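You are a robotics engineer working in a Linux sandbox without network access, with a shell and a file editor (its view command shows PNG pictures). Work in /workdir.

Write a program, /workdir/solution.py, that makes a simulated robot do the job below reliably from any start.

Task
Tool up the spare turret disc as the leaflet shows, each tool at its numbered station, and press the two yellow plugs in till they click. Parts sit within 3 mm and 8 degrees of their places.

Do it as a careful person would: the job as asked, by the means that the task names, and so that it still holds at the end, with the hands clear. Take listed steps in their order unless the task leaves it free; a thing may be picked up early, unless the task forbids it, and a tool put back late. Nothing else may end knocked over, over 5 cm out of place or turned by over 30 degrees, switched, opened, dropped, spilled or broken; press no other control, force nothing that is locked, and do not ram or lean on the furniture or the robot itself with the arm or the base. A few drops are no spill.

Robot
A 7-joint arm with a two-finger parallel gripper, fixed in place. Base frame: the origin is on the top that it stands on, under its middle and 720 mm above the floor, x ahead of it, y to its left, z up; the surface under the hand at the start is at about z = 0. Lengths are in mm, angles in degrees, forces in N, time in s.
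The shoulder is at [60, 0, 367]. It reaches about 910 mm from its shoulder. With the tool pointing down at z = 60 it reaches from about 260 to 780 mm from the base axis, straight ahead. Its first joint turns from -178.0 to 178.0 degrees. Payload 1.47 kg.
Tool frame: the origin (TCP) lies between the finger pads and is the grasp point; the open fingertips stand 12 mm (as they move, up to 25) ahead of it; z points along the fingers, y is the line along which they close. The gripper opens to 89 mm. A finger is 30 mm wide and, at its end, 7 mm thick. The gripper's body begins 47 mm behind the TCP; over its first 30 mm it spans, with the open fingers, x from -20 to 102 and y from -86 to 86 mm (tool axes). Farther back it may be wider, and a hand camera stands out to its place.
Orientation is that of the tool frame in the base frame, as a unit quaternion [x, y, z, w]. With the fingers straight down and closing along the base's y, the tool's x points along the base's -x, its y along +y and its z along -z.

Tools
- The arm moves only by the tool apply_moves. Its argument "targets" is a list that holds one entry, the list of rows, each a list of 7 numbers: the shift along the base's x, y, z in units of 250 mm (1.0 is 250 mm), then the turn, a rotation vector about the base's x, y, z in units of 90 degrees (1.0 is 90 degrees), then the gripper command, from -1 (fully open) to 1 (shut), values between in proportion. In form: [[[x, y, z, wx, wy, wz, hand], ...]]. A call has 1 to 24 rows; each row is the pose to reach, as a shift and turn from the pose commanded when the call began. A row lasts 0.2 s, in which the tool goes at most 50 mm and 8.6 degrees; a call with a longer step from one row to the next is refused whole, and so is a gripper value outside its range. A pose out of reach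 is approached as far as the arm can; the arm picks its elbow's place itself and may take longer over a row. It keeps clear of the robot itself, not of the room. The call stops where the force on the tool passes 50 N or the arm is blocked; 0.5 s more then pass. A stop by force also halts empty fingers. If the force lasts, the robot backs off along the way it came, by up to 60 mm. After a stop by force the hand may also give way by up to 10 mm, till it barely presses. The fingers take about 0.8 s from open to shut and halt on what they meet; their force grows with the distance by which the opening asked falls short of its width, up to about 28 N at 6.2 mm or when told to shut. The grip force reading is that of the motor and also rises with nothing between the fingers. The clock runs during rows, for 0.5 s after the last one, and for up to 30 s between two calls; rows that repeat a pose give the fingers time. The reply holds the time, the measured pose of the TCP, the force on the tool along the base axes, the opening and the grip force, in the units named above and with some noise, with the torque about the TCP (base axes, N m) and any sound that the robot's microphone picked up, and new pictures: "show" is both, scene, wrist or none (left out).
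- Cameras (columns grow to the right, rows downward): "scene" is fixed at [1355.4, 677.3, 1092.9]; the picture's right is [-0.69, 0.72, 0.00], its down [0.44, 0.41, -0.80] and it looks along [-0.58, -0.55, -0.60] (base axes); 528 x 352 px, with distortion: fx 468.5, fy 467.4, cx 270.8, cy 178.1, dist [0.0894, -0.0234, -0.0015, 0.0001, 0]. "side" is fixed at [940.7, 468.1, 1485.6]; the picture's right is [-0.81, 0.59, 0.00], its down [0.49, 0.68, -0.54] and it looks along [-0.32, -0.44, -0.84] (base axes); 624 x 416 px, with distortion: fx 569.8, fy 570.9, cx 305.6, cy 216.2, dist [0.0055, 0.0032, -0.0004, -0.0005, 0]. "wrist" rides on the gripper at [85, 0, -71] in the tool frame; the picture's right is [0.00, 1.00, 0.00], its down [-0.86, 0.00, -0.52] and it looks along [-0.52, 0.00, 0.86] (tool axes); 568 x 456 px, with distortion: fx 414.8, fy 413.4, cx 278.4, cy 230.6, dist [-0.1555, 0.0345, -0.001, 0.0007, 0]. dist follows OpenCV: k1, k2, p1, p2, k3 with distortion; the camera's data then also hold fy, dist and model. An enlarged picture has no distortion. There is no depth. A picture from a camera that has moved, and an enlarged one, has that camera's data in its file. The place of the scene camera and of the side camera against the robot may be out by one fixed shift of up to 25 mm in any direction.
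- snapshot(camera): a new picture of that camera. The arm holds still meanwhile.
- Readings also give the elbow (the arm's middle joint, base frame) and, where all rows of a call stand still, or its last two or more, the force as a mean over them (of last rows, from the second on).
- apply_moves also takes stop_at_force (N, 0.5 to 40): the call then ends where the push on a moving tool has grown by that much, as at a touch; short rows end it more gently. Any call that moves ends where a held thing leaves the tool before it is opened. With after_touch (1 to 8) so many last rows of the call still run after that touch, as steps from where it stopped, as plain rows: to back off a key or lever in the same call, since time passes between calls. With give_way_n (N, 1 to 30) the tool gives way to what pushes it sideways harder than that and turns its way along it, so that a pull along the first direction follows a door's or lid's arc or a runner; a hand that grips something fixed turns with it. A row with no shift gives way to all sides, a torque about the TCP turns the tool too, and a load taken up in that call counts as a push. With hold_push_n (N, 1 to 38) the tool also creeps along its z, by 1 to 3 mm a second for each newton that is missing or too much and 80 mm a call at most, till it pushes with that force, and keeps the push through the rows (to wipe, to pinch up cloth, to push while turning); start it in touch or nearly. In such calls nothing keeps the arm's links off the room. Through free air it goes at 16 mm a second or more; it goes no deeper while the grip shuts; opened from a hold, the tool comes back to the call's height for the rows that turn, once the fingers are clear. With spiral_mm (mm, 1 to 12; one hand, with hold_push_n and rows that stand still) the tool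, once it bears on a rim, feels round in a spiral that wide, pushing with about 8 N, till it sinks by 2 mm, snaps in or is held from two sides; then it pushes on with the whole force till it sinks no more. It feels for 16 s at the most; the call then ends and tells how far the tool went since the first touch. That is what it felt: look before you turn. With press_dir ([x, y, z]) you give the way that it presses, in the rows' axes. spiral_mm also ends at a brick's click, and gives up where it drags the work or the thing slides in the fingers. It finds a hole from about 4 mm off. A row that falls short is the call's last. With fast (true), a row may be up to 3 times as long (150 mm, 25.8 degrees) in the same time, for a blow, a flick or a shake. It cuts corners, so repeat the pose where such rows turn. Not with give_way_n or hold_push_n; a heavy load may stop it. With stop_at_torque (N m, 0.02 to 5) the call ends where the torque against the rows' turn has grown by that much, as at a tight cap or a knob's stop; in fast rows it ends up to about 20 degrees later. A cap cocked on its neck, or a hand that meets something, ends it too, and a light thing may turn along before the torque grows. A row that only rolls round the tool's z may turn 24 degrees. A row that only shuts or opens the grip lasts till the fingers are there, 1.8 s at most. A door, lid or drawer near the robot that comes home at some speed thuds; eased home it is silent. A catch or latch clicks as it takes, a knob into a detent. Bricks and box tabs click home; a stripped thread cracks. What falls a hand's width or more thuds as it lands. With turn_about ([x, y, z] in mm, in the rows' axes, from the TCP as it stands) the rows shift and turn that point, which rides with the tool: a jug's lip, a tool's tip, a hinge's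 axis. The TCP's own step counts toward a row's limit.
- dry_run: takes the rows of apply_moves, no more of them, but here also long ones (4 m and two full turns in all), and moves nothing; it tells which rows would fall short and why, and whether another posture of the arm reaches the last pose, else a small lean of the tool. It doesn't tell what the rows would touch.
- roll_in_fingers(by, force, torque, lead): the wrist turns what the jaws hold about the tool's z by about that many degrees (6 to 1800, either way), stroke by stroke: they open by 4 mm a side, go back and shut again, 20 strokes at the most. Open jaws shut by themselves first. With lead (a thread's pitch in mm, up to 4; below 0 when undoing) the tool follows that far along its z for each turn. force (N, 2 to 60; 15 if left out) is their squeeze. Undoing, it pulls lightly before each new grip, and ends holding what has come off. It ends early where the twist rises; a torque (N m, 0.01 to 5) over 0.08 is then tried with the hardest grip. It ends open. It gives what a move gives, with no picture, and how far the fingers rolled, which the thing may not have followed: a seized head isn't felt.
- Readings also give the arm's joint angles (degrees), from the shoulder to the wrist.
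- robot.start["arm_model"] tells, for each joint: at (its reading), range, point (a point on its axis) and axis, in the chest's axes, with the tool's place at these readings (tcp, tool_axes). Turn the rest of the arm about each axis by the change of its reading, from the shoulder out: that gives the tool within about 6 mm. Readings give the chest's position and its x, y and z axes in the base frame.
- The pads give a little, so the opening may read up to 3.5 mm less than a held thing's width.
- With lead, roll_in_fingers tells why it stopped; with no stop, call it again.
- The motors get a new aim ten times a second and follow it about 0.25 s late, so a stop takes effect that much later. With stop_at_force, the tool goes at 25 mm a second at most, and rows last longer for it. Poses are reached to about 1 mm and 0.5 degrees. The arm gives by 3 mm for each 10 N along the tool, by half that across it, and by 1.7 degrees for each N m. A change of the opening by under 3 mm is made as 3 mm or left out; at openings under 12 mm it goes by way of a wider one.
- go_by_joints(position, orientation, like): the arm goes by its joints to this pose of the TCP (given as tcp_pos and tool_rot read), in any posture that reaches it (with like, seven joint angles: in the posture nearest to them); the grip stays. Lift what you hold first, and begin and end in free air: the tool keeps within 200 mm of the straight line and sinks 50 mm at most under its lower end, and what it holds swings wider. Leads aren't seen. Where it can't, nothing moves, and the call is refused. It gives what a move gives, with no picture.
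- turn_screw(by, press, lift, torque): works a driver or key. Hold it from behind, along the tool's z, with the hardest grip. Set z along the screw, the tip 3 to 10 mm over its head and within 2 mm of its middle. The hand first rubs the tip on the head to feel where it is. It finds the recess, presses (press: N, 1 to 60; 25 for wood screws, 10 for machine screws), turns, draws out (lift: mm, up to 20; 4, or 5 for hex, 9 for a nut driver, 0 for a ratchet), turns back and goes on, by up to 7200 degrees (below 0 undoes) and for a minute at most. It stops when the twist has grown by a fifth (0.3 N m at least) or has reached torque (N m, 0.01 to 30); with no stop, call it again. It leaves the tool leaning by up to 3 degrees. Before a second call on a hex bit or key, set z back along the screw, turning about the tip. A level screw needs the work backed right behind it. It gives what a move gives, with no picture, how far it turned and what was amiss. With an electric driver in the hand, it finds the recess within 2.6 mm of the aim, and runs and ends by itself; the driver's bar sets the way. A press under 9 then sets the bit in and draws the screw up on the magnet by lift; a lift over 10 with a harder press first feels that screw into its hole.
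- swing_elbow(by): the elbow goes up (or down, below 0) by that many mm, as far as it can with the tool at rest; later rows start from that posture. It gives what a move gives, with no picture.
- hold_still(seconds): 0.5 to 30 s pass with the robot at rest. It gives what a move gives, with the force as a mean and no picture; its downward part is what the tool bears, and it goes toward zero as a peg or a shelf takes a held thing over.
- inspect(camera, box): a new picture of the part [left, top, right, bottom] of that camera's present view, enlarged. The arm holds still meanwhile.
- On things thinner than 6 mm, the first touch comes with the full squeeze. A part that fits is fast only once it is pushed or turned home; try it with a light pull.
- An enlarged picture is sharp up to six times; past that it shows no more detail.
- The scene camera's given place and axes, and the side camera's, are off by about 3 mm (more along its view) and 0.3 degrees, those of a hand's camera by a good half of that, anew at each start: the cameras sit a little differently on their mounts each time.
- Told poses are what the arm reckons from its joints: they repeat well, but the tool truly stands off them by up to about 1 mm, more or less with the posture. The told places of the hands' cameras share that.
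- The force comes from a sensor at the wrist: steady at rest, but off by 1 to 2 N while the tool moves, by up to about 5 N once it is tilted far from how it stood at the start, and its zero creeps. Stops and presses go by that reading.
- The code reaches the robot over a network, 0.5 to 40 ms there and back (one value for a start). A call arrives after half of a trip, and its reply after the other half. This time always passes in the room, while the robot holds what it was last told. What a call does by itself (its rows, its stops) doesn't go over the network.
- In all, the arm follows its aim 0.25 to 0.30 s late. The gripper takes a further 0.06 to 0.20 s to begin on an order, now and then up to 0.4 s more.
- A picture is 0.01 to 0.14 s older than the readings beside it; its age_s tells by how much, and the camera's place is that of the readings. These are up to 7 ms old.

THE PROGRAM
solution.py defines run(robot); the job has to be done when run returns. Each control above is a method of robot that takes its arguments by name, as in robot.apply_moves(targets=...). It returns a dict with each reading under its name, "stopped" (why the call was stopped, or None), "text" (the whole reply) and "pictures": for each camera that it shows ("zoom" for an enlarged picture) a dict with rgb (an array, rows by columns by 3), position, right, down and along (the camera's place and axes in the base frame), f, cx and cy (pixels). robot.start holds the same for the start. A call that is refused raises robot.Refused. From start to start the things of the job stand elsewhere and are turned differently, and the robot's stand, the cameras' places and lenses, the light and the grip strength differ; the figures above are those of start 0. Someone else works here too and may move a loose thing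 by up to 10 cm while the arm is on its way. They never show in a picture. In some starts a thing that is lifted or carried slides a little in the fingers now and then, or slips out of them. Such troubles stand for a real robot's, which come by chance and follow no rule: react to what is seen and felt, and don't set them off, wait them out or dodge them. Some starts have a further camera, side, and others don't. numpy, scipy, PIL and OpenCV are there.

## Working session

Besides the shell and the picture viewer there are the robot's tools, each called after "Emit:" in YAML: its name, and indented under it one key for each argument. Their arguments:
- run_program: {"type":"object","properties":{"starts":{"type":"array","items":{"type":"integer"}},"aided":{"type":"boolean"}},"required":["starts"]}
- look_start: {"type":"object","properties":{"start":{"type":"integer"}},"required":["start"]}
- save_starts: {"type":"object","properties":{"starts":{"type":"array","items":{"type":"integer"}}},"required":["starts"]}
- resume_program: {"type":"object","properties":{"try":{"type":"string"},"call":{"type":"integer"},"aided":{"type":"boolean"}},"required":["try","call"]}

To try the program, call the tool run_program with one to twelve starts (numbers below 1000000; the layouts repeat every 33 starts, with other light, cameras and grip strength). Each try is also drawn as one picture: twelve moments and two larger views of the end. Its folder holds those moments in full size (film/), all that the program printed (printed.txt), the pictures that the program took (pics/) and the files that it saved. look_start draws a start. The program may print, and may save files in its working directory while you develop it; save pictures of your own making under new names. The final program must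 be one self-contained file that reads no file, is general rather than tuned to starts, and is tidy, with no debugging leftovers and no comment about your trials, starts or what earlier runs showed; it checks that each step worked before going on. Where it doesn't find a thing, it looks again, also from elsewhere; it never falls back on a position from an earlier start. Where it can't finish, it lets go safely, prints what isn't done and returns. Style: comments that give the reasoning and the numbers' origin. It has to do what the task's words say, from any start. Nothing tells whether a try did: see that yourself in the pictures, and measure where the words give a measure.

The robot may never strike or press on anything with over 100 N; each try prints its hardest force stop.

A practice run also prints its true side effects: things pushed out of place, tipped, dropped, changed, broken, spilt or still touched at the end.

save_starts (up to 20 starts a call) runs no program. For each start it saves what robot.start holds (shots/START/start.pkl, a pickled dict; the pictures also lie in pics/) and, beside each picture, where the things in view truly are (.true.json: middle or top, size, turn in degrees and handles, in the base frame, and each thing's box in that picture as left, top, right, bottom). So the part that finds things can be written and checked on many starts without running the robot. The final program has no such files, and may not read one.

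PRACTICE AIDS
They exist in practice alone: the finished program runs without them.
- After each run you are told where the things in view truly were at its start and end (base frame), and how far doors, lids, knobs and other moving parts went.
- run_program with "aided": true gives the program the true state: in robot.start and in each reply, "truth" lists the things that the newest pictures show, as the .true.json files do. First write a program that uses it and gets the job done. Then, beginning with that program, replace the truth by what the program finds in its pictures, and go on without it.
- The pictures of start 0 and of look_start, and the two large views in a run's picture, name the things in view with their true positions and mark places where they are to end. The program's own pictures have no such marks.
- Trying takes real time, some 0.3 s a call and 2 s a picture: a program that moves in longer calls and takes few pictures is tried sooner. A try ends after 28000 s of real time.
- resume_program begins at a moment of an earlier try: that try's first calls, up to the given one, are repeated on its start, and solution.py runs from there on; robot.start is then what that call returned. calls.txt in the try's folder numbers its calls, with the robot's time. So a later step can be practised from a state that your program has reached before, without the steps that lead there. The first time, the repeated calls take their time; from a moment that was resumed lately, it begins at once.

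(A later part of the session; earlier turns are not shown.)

```bash
cd /workdir && awk '$1==227 || $1==349 || $1==374 || $1==378' runs/040_start115/log.txt | grep kept; cat t26.py; cat src/30_vision.py
```

```text
227  401.9 kept 40 close pics [63, 64]
349  639.8 kept 58 close pics [109, 110]
374  682.6 kept 64 close pics [117, 118]
378  689.3 kept 65 close pics [119, 120]
from t23 import *
_id=Scene.identify
def identify(self,kinds,spot,windows,earlier=None):
    G=self.guesses(kinds,spot,windows,earlier); print(' spot',spot.round(),'earlier',earlier and (earlier.shape.name,earlier.middle.round()),len(windows))
    for total,b in G:
        s,m=sharpened(b,windows); print('    ',b.shape.name,b.middle.round(),'T%d'%angle_between(b.pose[:3,2],Z),round(total),round(b.agreement,2),'->',s.middle.round(),'T%d'%angle_between(s.pose[:3,2],Z),round(m,2),can_stay(s,self.bodies()),[round(evidence(b.shape,b.pose[None],[w])[0][0]) for w in windows])
    return _id(self,kinds,spot,windows,earlier)
Scene.identify=identify
if __name__=='__main__':
  for n in sys.argv[2:]:
    print('==',n); sc,pics,d,out=redo(sys.argv[1],int(n)); print(out)


# -------------------------------------------------------------------- seeing

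CAMERA_MOUNT = pose((85, 0, -71), turn(Y, -31) @ turn(Z, 90))  # as told; axes: right, down, along


class Camera:
    """The hand camera's lens, and what has been learnt of it: its true seat, and the colour of wood."""

    def __init__(self, shot):
        self.height, self.width = shot["rgb"].shape[:2]
        self.f, self.centre = np.array([shot["f"], shot.get("fy", shot["f"])]), np.array([shot["cx"], shot["cy"]])
        self.dist = np.array(shot.get("dist", np.zeros(5)), float)
        pixels = np.dstack(np.meshgrid(np.arange(self.width), np.arange(self.height))).reshape(-1, 1, 2)
        lens = np.array([[self.f[0], 0, self.centre[0]], [0, self.f[1], self.centre[1]], [0, 0, 1]])
        rounds = cv2.TERM_CRITERIA_COUNT, 20, 0
        flat = cv2.undistortPointsIter(pixels.astype(float), lens, self.dist, None, None, rounds)
        self.rays = np.float32(np.insert(flat, 2, 1, axis=2)).reshape(self.height, self.width, 3)
        self.seat = np.eye(4)
        self.woods = [(5.0, 0.12, 0.31)]  # see log_colours

    def project(self, points):
        return np.stack(self.columns_and_rows(points), -1)

    def columns_and_rows(self, points):
        """Where points in the camera's frame show; what is behind it lands far outside."""
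        depth = np.maximum(points[..., 2], 1.0)
        x, y = points[..., 0] / depth, points[..., 1] / depth
        k1, k2, p1, p2, k3 = self.dist
        r2 = np.minimum(x * x + y * y, 2.0)
        scale = 1 + r2 * (k1 + r2 * (k2 + r2 * k3)) + 2 * (p1 * y + p2 * x)
        return (x * scale + p2 * r2) * self.f[0] + self.centre[0], (y * scale + p1 * r2) * self.f[1] + self.centre[1]


def log_colours(rgb):
    """Brightness, red against green and green against blue, as logarithms; the 20 damps grain in the dark."""
    r, g, b = np.moveaxis(np.log(rgb + 20), -1, 0)
    return np.stack([(r + g + b) / 3, r - g, g - b], -1)


class Picture:
    """A picture of the hand camera, with the hand as it then stood."""

    def __init__(self, camera, shot, gap):
        self.camera, self.rgb = camera, shot["rgb"]
        axes = np.column_stack([shot["right"], shot["down"], shot["along"]])
        self.told = pose(shot["position"], Rotation.from_matrix(axes).as_matrix())
        self.hand = Body(hand_shape(round(gap)), self.told @ inverse(CAMERA_MOUNT))
        self.smooth = cv2.GaussianBlur(self.rgb.astype(np.float32), (0, 0), 0.8)
        # Exposure and white balance float, so colours are taken against the table's wood.
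        some = log_colours(self.smooth[::4, ::4]).reshape(-1, 3)
        self.wood = np.float32(np.median(camera.woods, axis=0))
        for spread in ((0.6, 0.15, 0.13), (0.3, 0.07, 0.09)):  # paper is 0.23 bluer, and so stays out
            wooden = (abs(some - self.wood) < spread).all(1)
            if wooden.mean() > 0.04:
                self.wood = np.median(some[wooden], axis=0)
        camera.woods.append(self.wood)

    @property
    def pose(self):
        return self.told @ self.camera.seat

    @property
    def eye(self):
        return self.pose[:3, 3]

    def pixels(self, points):
        return self.camera.project(place(inverse(self.pose), points))

    def sample(self, pixels):
        """Red, green and blue at a grid of places in the picture."""
        return cv2.remap(self.smooth, np.float32(pixels), None, cv2.INTER_LINEAR, None, cv2.BORDER_REPLICATE)

    def colours_at(self, points):
        """The colours, against the table's wood, at a grid of points."""
        return log_colours(self.sample(self.pixels(points))) - self.wood


def likelihoods(colours):
    """Log density of each finish at each colour, over a floor that stands for glints and stray things."""
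    fits, channels = np.full((len(FINISHES), len(colours)), -1.5, np.float32), colours.T.copy()
    for fit, looks in zip(fits, FINISHES.values()):
        for mean, spread in np.float32(looks)[..., None]:
            np.maximum(fit, -0.5 * (((channels - mean) / spread) ** 2).sum(0) - np.log(spread).sum(), out=fit)
    return fits


class Window:
    """A picture, or its part round a place, beside what the known bodies would show there.

    `gain[paint]` tells for each pixel how much better that paint explains it than they do.
    """

    def __init__(self, picture, bodies, about=None, radius=0, cells=150):
        self.picture, camera = picture, picture.camera
        low, high = np.zeros(2), np.array([camera.width, camera.height])
        if about is not None:
            ball = picture.pixels(about + radius * DIRECTIONS)
            low, high = np.clip(ball.min(0), 0, high - 1), np.clip(ball.max(0), 1, high)
        self.range = picture.eye[2] if about is None else norm(about - picture.eye)
        self.stride = int(np.ceil((high - low).max() / cells))
        self.low = low.astype(int)
        self.cut = tuple(slice(a, int(np.ceil(b)), self.stride) for a, b in zip(self.low[::-1], high[::-1]))
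        rays = camera.rays[self.cut]
        self.size = np.array(rays.shape[1::-1])
        self.depth = np.full(self.size.prod(), 1e5, np.float32)
        self.paint = np.full(self.size.prod(), PAINT["any"], np.uint8)
        self._draw([picture.hand, *bodies], rays.reshape(-1, 3))
        # Where two paints meet, the pixels are a blend and tell nothing.
        labels, brush = self.paint.reshape(rays.shape[:2]), np.ones((3 if self.stride > 1 else 4,) * 2)
        self.telling = ((cv2.erode(labels, brush) == cv2.dilate(labels, brush)) & (labels != PAINT["any"])).ravel()

    def _draw(self, bodies, rays):
        ways = unit(rays)
        for body in bodies:
            camera = inverse(body.pose) @ self.picture.pose
            R, eye = camera[:3, :3], camera[:3, 3]
            for piece in body.shape.pieces:
                to = np.float32((piece.middle - eye) @ R)
                slack = to @ to - piece.radius ** 2
                near = np.flatnonzero(ways @ to > (np.sqrt(slack) if slack > 0 else -np.inf))
                for some in in_lots(near, 2000):
                    turned = rays[some] @ R.T
                    depth, entries = piece.cast(eye, turned)
                    front = depth < self.depth[some]
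                    self.depth[some[front]] = depth[front]
                    paints = piece.paints[entries[:, front].argmax(0)]
                    self.paint[some[front]] = body.shape.marked(eye + depth[front, None] * turned[front], paints)

    def colours(self):
        return log_colours(self.picture.smooth[self.cut]).reshape(-1, 3) - self.picture.wood

    @cached_property
    def gain(self):
        colours = self.colours()
        fits = likelihoods(colours)
        known = np.take_along_axis(fits, self.paint[None], 0)
        # Each paint is judged by how far it falls short of the best, and by no more than a factor of e**4.
        floor = np.maximum(known, fits[[PAINT[kind.paint] for kind in KINDS]].max(0)) - 4
        gain = np.minimum(np.maximum(fits, floor) - np.maximum(known, floor), 4) / 4
        gain[PAINT["any"]] = 0
        # Any grey face can pass for steel.  But the steel things are slim, and so unlike most of the 50 mm round them.
        half = int(np.clip(25 * self.picture.camera.f[0] / self.range / self.stride, 1, 60))
        usual = cv2.medianBlur(np.uint8(self.picture.smooth[self.cut]), 2 * half + 1).reshape(-1, 3)
        unlike = norm((colours + self.picture.wood - log_colours(np.float32(usual))) / np.float32([0.12, 0.04, 0.04]))
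        gain[PAINT["steel"]] = np.minimum(gain[PAINT["steel"]], np.maximum(unlike - 0.7, 0))
        return np.float16(gain * self.telling)

    def look_up(self, points):
        """For points in the camera's frame: their cells, and which of them lie open to view."""
        column, row = (np.rint((at - low) / self.stride).astype(int)
                       for at, low in zip(self.picture.camera.columns_and_rows(points), self.low))
        inside = (column >= 0) & (column < self.size[0]) & (row >= 0) & (row < self.size[1])
        index = (row * self.size[0] + column) * inside
        return index, inside & (points[..., 2] < self.depth[index] + 4)


def windows_on(pictures, bodies, about, radius, most=5):
    """Windows round a place, of the pictures that show most of it."""
    def shown(picture):
        ball = picture.pixels(about + 0.5 * radius * DIRECTIONS)
        return ((ball > 0) & (ball < picture.rgb.shape[1::-1])).all(1).mean()

    nearest = sorted((p for p in pictures if shown(p) > 0.25), key=lambda p: norm(p.eye - about))
    windows = [Window(picture, bodies, about, radius) for picture in nearest[:most + 4]]
    core = about + 0.4 * radius * DIRECTIONS
    core[:, 2] = abs(core[:, 2])

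    def worth(window):
        index, shows = window.look_up(place(inverse(window.picture.pose), core))
        return (shows & window.telling[index]).mean() / norm(window.picture.eye - about)

    return sorted(windows, key=worth, reverse=True)[:most]


def evidence(shape, poses, windows, every=1):
    """For each pose: the area (mm2, summed over the windows) that speaks for it less the area that
    speaks against it, and the whole area that was in view."""
    points, normals, paints, areas = shape.skin
    points, normals, paints = points[::every], normals[::every], paints[::every]
    total, seen = np.zeros((2, len(poses)))
    back = inverse(poses)
    for window in windows:
        eye = place(back, window.picture.eye)
        facing = (eye @ normals.T - (points * normals).sum(1)) / norm(eye - shape.middle)[:, None]
        shown = areas[((eye - shape.middle) @ DIRECTIONS.T).argmax(1), ::every] * np.maximum(facing, 0) * every
        some = np.flatnonzero(shown > 0)
        k, j = np.divmod(some, len(points))
        seen_at = place(inverse(window.picture.pose) @ poses, points).reshape(-1, 3).take(some, axis=0)
        index, shows = window.look_up(seen_at)
        weight = shown.take(some) * (window.range / norm(seen_at)) ** 2 * (shows & window.telling[index])
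        total += np.bincount(k, weight * window.gain[paints[j], index], len(poses))
        seen += np.bincount(k, weight, len(poses))
    return total, seen


def agreement_of(body, windows):
    """The share of the body's seen area that speaks for it (below 0: against it), and that area."""
    total, seen = evidence(body.shape, body.pose[None], windows)
    return total[0] / (seen[0] + 1), seen[0]


def merit(total, seen):
    """Evidence, with a bonus where next to nothing speaks against it; else the pose that covers the most would win."""
    return total * np.clip(total / (seen + 1), 0.75, 1)


def as_matrix(spread):
    return np.diag(spread) if np.ndim(spread) == 1 else spread


def climb(shape, seeds, windows, spread, settle=lambda poses: poses, oddness=lambda poses: 0):
    """Random hill climbing from several poses at once, in ever smaller steps; the weaker ones drop out.

    `spread` is the first size of the steps (see fit_edges); `settle` sets poses down.
    Returns the best pose, its evidence, and the share of its area that agrees.
    """
    random = np.random.default_rng(0)
    for size in np.geomspace(1, 0.12, 9):
        steps = random.normal(size=(len(seeds), 28, 6)) * size
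        steps[:, 0] = 0
        steps[:, 1:10, 3:] = 0
        steps = steps @ as_matrix(spread).T
        tries = settle(nudged(seeds[:, None], place(seeds, shape.middle)[:, None], steps).reshape(-1, 4, 4))
        total, seen = evidence(shape, tries, windows, 2 if size > 0.4 else 1)
        total -= oddness(tries) * abs(total)
        merits = merit(total, seen)
        best = merits.reshape(len(seeds), -1).argmax(1) + 28 * np.arange(len(seeds))
        best = best[np.argsort(-merits[best])][:max(2, len(seeds) * 3 // 4)]
        seeds = tries[best]
    return seeds[0], total[best[0]], total[best[0]] / (seen[best[0]] + 1)


def edge_terms(body, window, reach):
    """Matches the body's edges to colour steps up to `reach` pixels to their side.

    Returns for each edge point the pixels that it should move, how clear that step is, how much edge it
    stands for, its place in the camera's frame, and how many pixels a shift by 1 mm along each axis is worth.
    """
    picture, project = window.picture, window.picture.camera.project
    points, ways, lengths = body.shape.seen_edges(place(inverse(body.pose), picture.eye))
    to_camera = inverse(picture.pose) @ body.pose
    points, ways = place(to_camera, points), ways @ to_camera[:3, :3].T
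    pixels = project(points)
    along = project(points + 0.1 * ways) - pixels
    across = unit(along)[:, ::-1] * [1, -1]
    keep = np.ones(len(points), bool)
    for side in (-1, 1):  # both sides of the edge must be clear of the fingers and of nearer things
        aside = np.column_stack([across, 0 * lengths]) * points[:, 2:] * side * (reach + 2) / picture.camera.f[0]
        keep &= window.look_up((points + aside) * (1 - 8 / points[:, 2:]))[1]
    keep &= window.look_up(points)[1]
    points, pixels, across, spans = points[keep], pixels[keep], across[keep], (10 * norm(along) * lengths)[keep]
    if not keep.any():
        return spans, spans, spans, points, points
    steps = np.arange(-reach - 1.5, reach + 1.6, 0.5)
    spots, beside = pixels[:, None] + steps[:, None] * across[:, None], across[:, None, ::-1] * [1, -1]
    profile = np.mean([picture.sample(spots + k * beside) for k in (-1, 0, 1)], axis=0)
    rise, steps = norm(profile[:, 2:] - profile[:, :-2]), steps[2:-2]
    before, here, after = rise[:, :-2], rise[:, 1:-1], rise[:, 2:]
    contrast = here * (here >= before) * (here >= after) / (profile[:, 2:-2].mean(-1) + 40)
    best = np.arange(len(rise)), (np.minimum(contrast, 0.18) * np.exp(-(steps / (0.85 * reach)) ** 2)).argmax(1)
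    bend = np.minimum(before[best] - 2 * here[best] + after[best], -1e-6)
    moves = steps[best[1]] + np.clip(0.25 * (before[best] - after[best]) / bend, -0.25, 0.25)
    rates = np.column_stack([((project(points + 0.1 * axis) - pixels) * across).sum(1) * 10 for axis in (X, Y, Z)])
    return moves, np.clip((contrast[best] - 0.02) / 0.07, 0, 1), np.minimum(spans / 4, 1), points, rates


def fit_edges(body, windows, spread, reaches=(6, 4, 3, 2, 2), seat_spread=(0,) * 6):
    """Moves the body till its edges lie on those of the pictures (Gauss-Newton with a robust loss).

    `spread` is how far it is expected to move along and about the base's axes, or a 6x6 matrix
    whose columns are such moves.  With `seat_spread` the camera's seat is corrected as well.
    Returns the fitted body, the share of its edges that match a clear step, and how many points those are.
    """
    camera = windows[0].picture.camera
    freedom = np.zeros((12, 12))
    freedom[:6, :6] = as_matrix(spread)
    freedom[6:, 6:] = as_matrix(seat_spread)
    gone = np.zeros(12)
    for reach in reaches:
        terms = []
        for window in windows:
            *found, points, rates = edge_terms(body, window, reach)
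            R = window.picture.pose[:3, :3]
            levers = place(window.picture.pose, points) - body.middle
            terms.append(np.column_stack([*found, rates @ R.T, np.radians(np.cross(levers, rates @ R.T)),
                                          -rates, -np.radians(np.cross(points, rates))]))
        terms = np.vstack(terms)
        (moves, clear, sizes), J = terms[:, :3].T, terms[:, 3:] @ freedom
        step = np.zeros(12)
        for _ in range(6):
            # Neighbouring points err alike, so each counts as a measurement good to 1.5 pixels only.
            trust = clear * sizes / (1 + ((moves - J @ step) / (0.3 * reach)) ** 2) / 1.5 ** 2
            step = np.linalg.solve(J.T @ (J * trust[:, None]) + np.eye(12), J.T @ (trust * moves) - gone)
        gone += step
        twist = freedom @ step
        body = Body(body.shape, nudged(body.pose, body.middle, twist[:6]))
        camera.seat = camera.seat @ pose(twist[6:9], turn(twist[9:]))
    matches = (clear * sizes) @ (abs(moves - J @ step) < 0.8)
    return body, matches / (sizes.sum() + 1), matches


def seat_camera(pictures, body, windows_for):
    """Finds how the camera truly sits on the hand, and returns the body fitted with that.

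    The open fingers tell its shift.  A body seen with the hand turned several ways tells its tilt.
    """
    camera, pads = pictures[0].camera, open_pads()

    def from_pads(picture, seat):
        camera.seat = seat
        _, _, matches = fit_edges(Body(pads, picture.hand.pose), [Window(picture, [])], np.zeros(6),
                                  (16, 12, 8, 5, 3, 2), (3, 3, 6, 0, 0, 0))
        return matches, camera.seat

    # From a start that is far off, the fit may settle on one finger alone.
    starts = pose(grid((-3, 0, 3), (-2, 2), (-5, 0, 5)))
    _, rough = max(map(from_pads, itertools.cycle(pictures), starts), key=lambda fit: fit[0])
    camera.seat = np.median([from_pads(picture, rough)[1] for picture in pictures], axis=0)
    # It is tilted about the finger tips, which so stay where they were seen, by about the told 0.3 degrees.
    tips, tilts = place(inverse(CAMERA_MOUNT), (-15, 0, 10)), np.zeros((6, 6))
    tilts[:, 3:] = 0.3 * np.vstack([np.radians(np.cross(tips, np.eye(3))).T, np.eye(3)])
    return fit_edges(body, windows_for(), (3, 3, 1, 0, 0, 2), (10, 8, 6, 4, 3, 2, 2), tilts)[0]


def plan_view(windows, cells, heights, paints):
    """For each paint and height, the mean gain over a grid of places."""
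    points = np.float32([np.dstack([cells, np.full(cells.shape[:2], height)]) for height in heights])
    total, count = np.zeros((len(paints), *points.shape[:-1]), np.float32), np.full(points.shape[:-1], 0.7, np.float32)
    for window in windows:
        for k, layer in enumerate(points):
            index, shows = window.look_up(place(inverse(window.picture.pose), layer))
            shows &= window.telling[index]
            total[:, k] += window.gain[[PAINT[paint] for paint in paints]][:, index] * shows
            count[k] += shows
    return total / count


def cells_over(low, high, step):
    return np.dstack(np.meshgrid(np.arange(low[0], high[0], step), np.arange(low[1], high[1], step), indexing="ij"))


def peaks(values, cells, least):
    """Places where the values are greatest in their neighbourhood, the greatest first."""
    top = (values >= cv2.dilate(values, np.ones((7, 7)))) & (values > least)
    return cells[top][np.argsort(-values[top])]
```

```bash
cd /workdir && cp solution_final_037.py solution.py && ls && wc -l src/*.py solution.py && cat build.sh
```

```text
both.sh
build.sh
dev_measure.py
devlib.py
e1.py
e2.py
e3.py
ends.py
exp_lay.py
exp_off.py
exp_rim.py
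lg.py
lg.sh
lying.pkl
montage.py
pics
runs
shots
show.py
solution.py
solution_final_037.py
src
src_bak_0420
start0
sub.py
summ.sh
t1.py
t10.py
t11.py
t12.py
t13.py
t14.py
t15.py
t16.py
t17.py
t18.py
t19.py
t2.py
t20.py
t21.py
t22.py
t23.py
t24.py
t25.py
t26.py
t27.py
t28.py
t29.py
t3.py
t30.py
t31.py
t32.py
t33.py
t34.py
t35.py
t36.py
t37.py
t38.py
t39.py
t4.py
t40.py
t41.py
t42.py
t43.py
t44.py
t45.py
t46.py
t5.py
t50.py
t51.py
t52.py
t53.py
t6.py
t7.py
t8.py
t9.py
unused.py
v
   352 src/10_geom.py
   180 src/20_models.py
   347 src/30_vision.py
   279 src/35_scene.py
   230 src/40_arm.py
   277 src/50_plan.py
   566 src/60_job.py
    79 src/90_dev.py
    21 src/collect1.py
    47 src/explore_lib.py
  2192 solution.py
  4570 total
#!/bin/bash
# build.sh dev | final
cd /workdir
if [ "$1" = final ]; then cat src/[0-8][05]_*.py | grep -v '#dev$' > solution.py
else cat src/[0-9][05]_*.py > solution.py; fi
python3 -c "compile(open('solution.py').read(),'solution.py','exec')" && wc -l solution.py
```

```bash
cd /workdir && cat src/35_scene.py
```

```text
# ----------------------------------------------------------------- the scene

def find_table(pictures):
    """The table as the rectangle round the largest stretch of wood at z = 0."""
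    cells = cells_over((-1200, -1200), (1200, 1200), 10)
    votes = np.zeros(cells.shape[:2])
    for picture in pictures:
        window = Window(picture, [Body(MOUNT, np.eye(4))])
        index, shows = window.look_up(place(inverse(picture.pose), np.dstack([cells, 0 * votes])))
        wooden = likelihoods(window.colours())[PAINT["wood"]] > 3
        votes += shows * np.where(wooden[index], 1, -0.4)
    wood = cv2.morphologyEx((votes > 0).astype(np.uint8), cv2.MORPH_OPEN, np.ones((4, 4)))
    count, labels, stats, _ = cv2.connectedComponentsWithStats(wood)
    if count < 2:
        return None
    top = np.isin(labels, 1 + np.flatnonzero(stats[1:, cv2.CC_STAT_AREA] > 0.15 * stats[1:, cv2.CC_STAT_AREA].max()))
    (x, y), (length, width), angle = cv2.minAreaRect(cells[top].astype(np.float32))
    length, width = length / 2 - 30, width / 2 - 30  # short of the edges, where the floor shows
    slab = block((-length, length), (-width, width), (-30, 0), "wood")
    return Body(Shape([slab]), pose((x, y, 0), turn(Z, angle)))


def find_fixture(shape, plan, cells, pictures, bodies):
    """A large thing that stands flat on the table, sought round the broadest patches of its paint in a plan.

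    Returns it, or None, and the share of its edges that match.
    """
    unexplained = np.maximum(plan, 0) * (Relief(bodies, 12).under(cells) < 1)
    x, y, yaw = grid(range(-90, 91, 30), range(-90, 91, 30), range(0, 360, 15)).T
    shifts = pose(np.column_stack([x, y, 0 * x]), turn(Z, yaw)) @ pose(-shape.middle)
    found = [(0, None, 0)]
    for spot in peaks(cv2.GaussianBlur(unexplained, (0, 0), 5), cells, 0.15)[:3]:
        about = np.array([*spot, shape.middle[2]])
        for _ in range(3):  # a patch may be broadest at one end, so the search moves on with what it finds
            windows, seeds = windows_on(pictures, bodies, about, shape.radius + 90), pose(about) @ shifts
            seeds = seeds[np.argsort(-evidence(shape, seeds, windows, 3)[0])[:10]]
            T, total, agreement = climb(shape, seeds, windows, (12, 12, 0, 0, 0, 6))
            if agreement < 0.2:
                break
            body, matched, _ = fit_edges(Body(shape, T), windows, (8, 8, 0, 0, 0, 4), (14, 10, 8, 6, 4, 3, 2))
            found.append((total * matched, body, matched))
            if norm(body.middle - about) < 40:
                break
            about = body.middle
    return max(found, key=lambda f: f[0])[1:]


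def read_numbers(disc, pictures):
    """The disc turned so that its x axis points to station 1, and the lead of that reading over the next.

    The printed numbers are compared with drawn ones.  All stand upright for someone at station 1.
    """
    size, scale = 48, 0.5
    drawn = np.zeros((8, size, size), np.uint8)
    for k, digit in enumerate(drawn):
        cv2.putText(digit, str(k + 1), (10, 39), cv2.FONT_HERSHEY_SIMPLEX, 1.45, 255, 4)
    drawn = cv2.GaussianBlur(np.hstack(drawn).astype(np.float32), (0, 0), 2)
    patch = np.dstack([*(np.mgrid[:size, :size] - size / 2) * scale, np.zeros((size, size))])
    spots = np.hstack([patch + on_disc(k, NUMBER_RADIUS) for k in range(1, 9)])
    turns = [disc.pose @ pose(rot=turn(Z, 45 * k)) for k in range(8)]
    agreement = []
    for T in turns:
        views = [picture.colours_at(place(T, spots))[..., 0] for picture in pictures]
        agreement.append(np.corrcoef(drawn.ravel(), -np.median(views, axis=0).ravel())[0, 1])
    return Body(DISC, turns[np.argmax(agreement)]), np.diff(np.sort(agreement))[-1]


def holes_of(bodies):
    """The middle of each deep hole's mouth."""
    return [place(body.pose, mark.at) for body in bodies for mark in body.shape.marks if mark.depth > 20]


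def resting_poses(kind, spot, holes):
    """Groups of poses in which a part may lie round a spot: one for each way to rest, one for holes."""
    groups = []
    for rest in kind.rests:
        plain = kind.turned and abs(rest[2, 2]) > 0.99
        shifts = np.linspace(-10, 10, 7 if plain else 3)
        x, y, yaw = grid(shifts, shifts, [0] if plain else range(0, 360, 18)).T
        groups.append(pose(np.column_stack([x + spot[0], y + spot[1], 0 * x]), turn(Z, yaw) @ rest) @ pose(-kind.heart))
    return groups + [pose(mouth, turn(Z, np.arange(0, 360, 360 if kind.turned else 10))) for mouth in holes]


def leaning_poses(kind, spot):
    """Poses of every slant round a spot, for a part that has fallen against something."""
    slants = turn(Z, heading(DIRECTIONS)) @ turn(Y, angle_between(DIRECTIONS, Z))
    x, y, roll = (grid((-9, 0, 9), (-9, 0, 9), [0]) if kind.turned else grid([0], [0], range(0, 360, 30))).T
    poses = pose(np.column_stack([x + spot[0], y + spot[1], 0 * x]), slants[:, None] @ turn(Z, roll))
    return poses.reshape(-1, 4, 4) @ pose(-kind.heart)


def can_stay(part, others):
    """Whether a part is inside nothing and has its weight over the places where it touches, give or take 5 mm."""
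    points = place(part.pose, part.shape.shell)
    gaps = np.min([other.shape.distance(place(inverse(other.pose), points)) for other in others], axis=0)
    if part.pose[2, 2] > 0.9:  # it may stand in a hole, so it only must not float
        return gaps.min() < 6
    gaps[(gaps < 0) & (Relief(others, -2).under(points) < points[:, 2])] = 0  # in a hole
    touching = points[gaps < max(gaps.min(), 0) + 4, :2] - place(part.pose, part.shape.heart)[:2]
    return -5 < gaps.min() < 6 and (touching @ ring(1, 0)[:, :2].T).max(0).min() > -5


def sharpened(body, windows):
    """The part fitted to the pictures' edges, and the share that match.  One nearly on end is taken to be quite so."""
    fitted, matched, _ = fit_edges(body, windows, (3, 3, 2, 4, 4, 5), (7, 5, 4, 3, 2))
    axis = fitted.pose[:3, 2]
    if abs(axis[2]) > np.cos(np.radians(3.5)):
        righting = np.concatenate([np.zeros(3), rotation_vector(swing(axis, Z * np.sign(axis[2])))])
        fitted = Body(body.shape, nudged(fitted.pose, fitted.middle, righting))
        fitted, matched, _ = fit_edges(fitted, windows, (2, 2, 1, 0, 0, 3), (3, 2, 2))
    sunk = -place(fitted.pose, body.shape.corners)[:, 2].min()
    if sunk > 1.5:  # into the table: it has slid along the line of sight
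        fitted = Body(body.shape, raised(fitted.pose, sunk))
        fitted, matched, _ = fit_edges(fitted, windows, (3, 3, 0, 0, 0, 3), (7, 5, 3, 2))
    return Body(body.shape, fitted.pose, body.agreement), matched


def shank_first(tool, windows):
    """A fallen drill or tap, turned end for end if need be: a shank looks the same all along, flutes do not."""
    def roughness(T):
        total = count = 0
        for window in windows:
            picture, axis = window.picture, T[:3, 2]
            aside = unit(np.cross(axis, picture.eye - T[:3, 3]))
            # A strip along the first third, short of the end face and of the outline.
            line = T[:3, 3] + np.outer(np.arange(8, 0.3 * tool.shape.length), axis)
            strip = line[:, None] + np.outer(np.arange(-4, 5), aside)
            shows = window.look_up(place(inverse(picture.pose), strip))[1]
            both, colours = shows[3:] & shows[:-3], picture.colours_at(strip)
            total, count = total + norm(colours[3:] - colours[:-3])[both].sum(), count + both.sum()
        return total / count if count > 40 else np.nan

    other = Body(tool.shape, tool.pose @ pose(tool.shape.length * Z, turn(X, 180)), tool.agreement)
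    note("rough", tool.shape.name, roughness(tool.pose), roughness(other.pose)) #dev
    return sharpened(other, windows)[0] if roughness(tool.pose) > 1.2 * roughness(other.pose) else tool


LOOK_ALIKES = {paint: paints for paints in (["brass", "yellow"], ["black", "steel"]) for paint in paints}


class Scene:
    """What is known of the bench: the fixtures, the loose parts, and the parts seated in the disc."""

    def __init__(self):
        self.fixtures, self.loose, self.seated = [Body(MOUNT, np.eye(4))], [], {}
        self.table = self.disc = None

    def firm(self):
        return [*self.fixtures, *[self.disc] * bool(self.disc), *self.seated.values()]

    def bodies(self, but=None):
        return [b for b in self.firm() + self.loose if b is not but]

    def unseated(self, paints):
        """The kinds of these paints of which some may be loose."""
        seated = [body.shape for body in self.seated.values()]
        return [kind for kind in KINDS if kind.paint in paints and seated.count(kind) < kind.count]

    def windows(self, pictures, body, most=5):
        """Windows on a body, in which everything else is drawn."""
        return windows_on(pictures, self.bodies(but=body), body.middle, body.shape.radius + 20, most)

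    def cells(self, step):
        corners = place(self.table.pose, self.table.shape.corners)
        return cells_over(corners.min(0) - 20, corners.max(0) + 20, step)

    def find_fixtures(self, pictures):
        """Looks for the table and the large things on it, and tells whether all were found."""
        self.fixtures, self.disc, self.table = self.fixtures[:1], None, find_table(pictures)
        if not self.table:
            return False
        self.fixtures.append(self.table)
        cells, wholes = self.cells(8), [Window(picture, self.fixtures) for picture in pictures]
        sought = [(DISC, "alu", 50), (HOLDER_RACK, "orange", 35), (TOOL_RACK, "slate", 35),
                  (LEAFLET, "paper", 110), (TOOL_LIST, "paper", 110)]
        sure = True
        for shape, paint, height in sought:
            plan = plan_view(wholes, cells, [height], [paint])[0, 0]
            body, matched = find_fixture(shape, plan, cells, pictures, self.bodies())
            note("fixture", paint, matched, body and body.pose[:2, 3], body and heading(body.pose[:3, 0])) #dev
            sure &= matched > 0.25  # a right fit matches about half of the edges
            if shape is DISC:
                self.disc = body
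            elif body:
                self.fixtures.append(body)
        return sure

    def refit_fixtures(self, pictures):
        for k, body in list(enumerate(self.fixtures))[2:]:
            self.fixtures[k] = fit_edges(body, self.windows(pictures, body), (3, 3, 0, 0, 0, 1))[0]

    def guesses(self, kinds, spot, windows, earlier):
        """The parts and poses that the colours at a spot speak for about equally, each with its evidence."""
        ground = Relief(self.firm(), -6)  # narrowed, so that a small error does not set a part on a hole's rim
        props = Relief(self.bodies())

        def settle(kind, poses):
            outside = np.vstack([kind.corners[::3], kind.skin[0][::4]])
            return raised(poses, -ground.room(place(poses, outside)))

        def best_of(kind, poses, count):
            poses = settle(kind, poses)
            return poses[np.argsort(-merit(*evidence(kind, poses, windows, 3)))[:count]]

        def climbed(kind, seeds):
            T, total, agreement = climb(kind, seeds, windows, (3, 3, 0, 4, 4, 9), partial(settle, kind), kind.oddness)
            return total, Body(kind, T, agreement)

        def leading(found):
            return [(total, body) for total, body in found if total > max(0.8 * max(t for t, _ in found), 120)]

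        found, holes = [], [mouth for mouth in holes_of(self.firm()) if norm(mouth[:2] - spot[:2]) < 25]
        for kind in kinds:
            seeds = [best_of(kind, group, 2) for group in resting_poses(kind, spot, holes)]
            seeds = np.vstack(seeds + ([earlier.pose[None]] if earlier and earlier.shape is kind else []))
            upright = seeds[:, 2, 2] > 0.9
            found += [climbed(kind, seeds[~upright]), climbed(kind, seeds[upright])]
            if holes:  # it may be stuck part of the way in, which is rare
                seeds = raised(found[-1][1].pose, (8, 16, 26, 38))
                T, total, agreement = climb(kind, seeds, windows, (3, 3, 4, 4, 4, 9))
                found.append((0.85 * total, Body(kind, T, agreement)))
            if np.ptp(props.under(cells_over(spot - kind.radius, spot + kind.radius, 4))) > 5:
                found.append(climbed(kind, best_of(kind, leaning_poses(kind, spot), 6)))
        found = leading(found)
        return leading(found + [climbed(body.shape, best_of(body.shape, body.pose @ body.shape.twins, 5))
                                for _, body in found if body.pose[2, 2] < 0.9 or not body.shape.turned])

    def identify(self, kinds, spot, windows, earlier=None):
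        """The part that best explains what is at a spot, by colours and edges; None if nothing does."""
        best, least, guesses = None, 0, self.guesses(kinds, spot, windows, earlier)
        if earlier:
            agreement, area = agreement_of(earlier, windows)
            guesses.append((agreement * area, Body(earlier.shape, earlier.pose, agreement)))
        for total, body in guesses:
            # Shadows and dark sides can pass for a lying part, hardly for an upright one.
            enough = 0.06 if body.pose[2, 2] > 0.98 else 0.2
            views = sum(evidence(body.shape, body.pose[None], [window])[0][0] > 15 for window in windows)
            # Print is no part, and the boards' pale margins and ledges are no steel.
            on_board = Relief(self.fixtures[2:], 25 * (body.shape.paint == "steel")).under(body.middle) > 60
            if body.agreement > 1.4 * enough and (views > 1 or earlier) and not on_board:
                body, matched = sharpened(body, windows)
                body.note = total, body.agreement, matched #dev
                sure = matched > max(0.3, enough / body.agreement) and can_stay(body, self.bodies())
                if sure and total * (0.6 + matched) > least:
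                    best, least = body, total * (0.6 + matched)
        if best and best.shape in (SPOT_DRILL, TAP, TWIST_DRILL) and best.pose[2, 2] < 0.9:
            return shank_first(best, windows)
        return best

    def find_parts(self, pictures, cells):
        """Adds the parts that these pictures show on a grid of places and that are not yet known.

        Plain paints come first; steel mirrors what is round it, so it is sought in what is left.
        """
        def likely(windows, cells):
            layers = plan_view(windows, cells, (10, 30, 50, 72), paints).max(0)
            return np.max([cv2.GaussianBlur(layer, (0, 0), 1.0) for layer in layers], axis=0)

        for paints, rivals in ((["brass", "yellow"], []), (["black"], ["steel"]), (["steel"], [])):
            if not self.unseated(paints):
                continue
            wholes = (Window(picture, self.bodies(), cells=300) for picture in pictures)
            for spot in peaks(likely(wholes, cells), cells, 0.15)[:16]:
                windows = windows_on(pictures, self.bodies(), np.array([*spot, 40]), 95)
                if windows and likely(windows, cells_over(spot - 8, spot + 9, 4)).max() > 0.15:
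                    body = self.identify(self.unseated(paints + rivals), spot, windows)
                    self.loose += [body] * bool(body)

    def revise(self, pictures, cells):
        """Brings what is known of a grid of places up to date with new pictures of it."""
        for earlier in [body for body in self.loose if norm(cells - body.middle[:2]).min() < 4]:
            windows = windows_on(pictures, self.bodies(but=earlier), earlier.middle, 85)
            if windows and agreement_of(earlier, windows)[1] > 250:
                self.loose.remove(earlier)
                body = self.identify(self.unseated(LOOK_ALIKES[earlier.shape.paint]), earlier.middle, windows, earlier)
                self.loose += [body] * bool(body)
        self.find_parts(pictures, cells)
```

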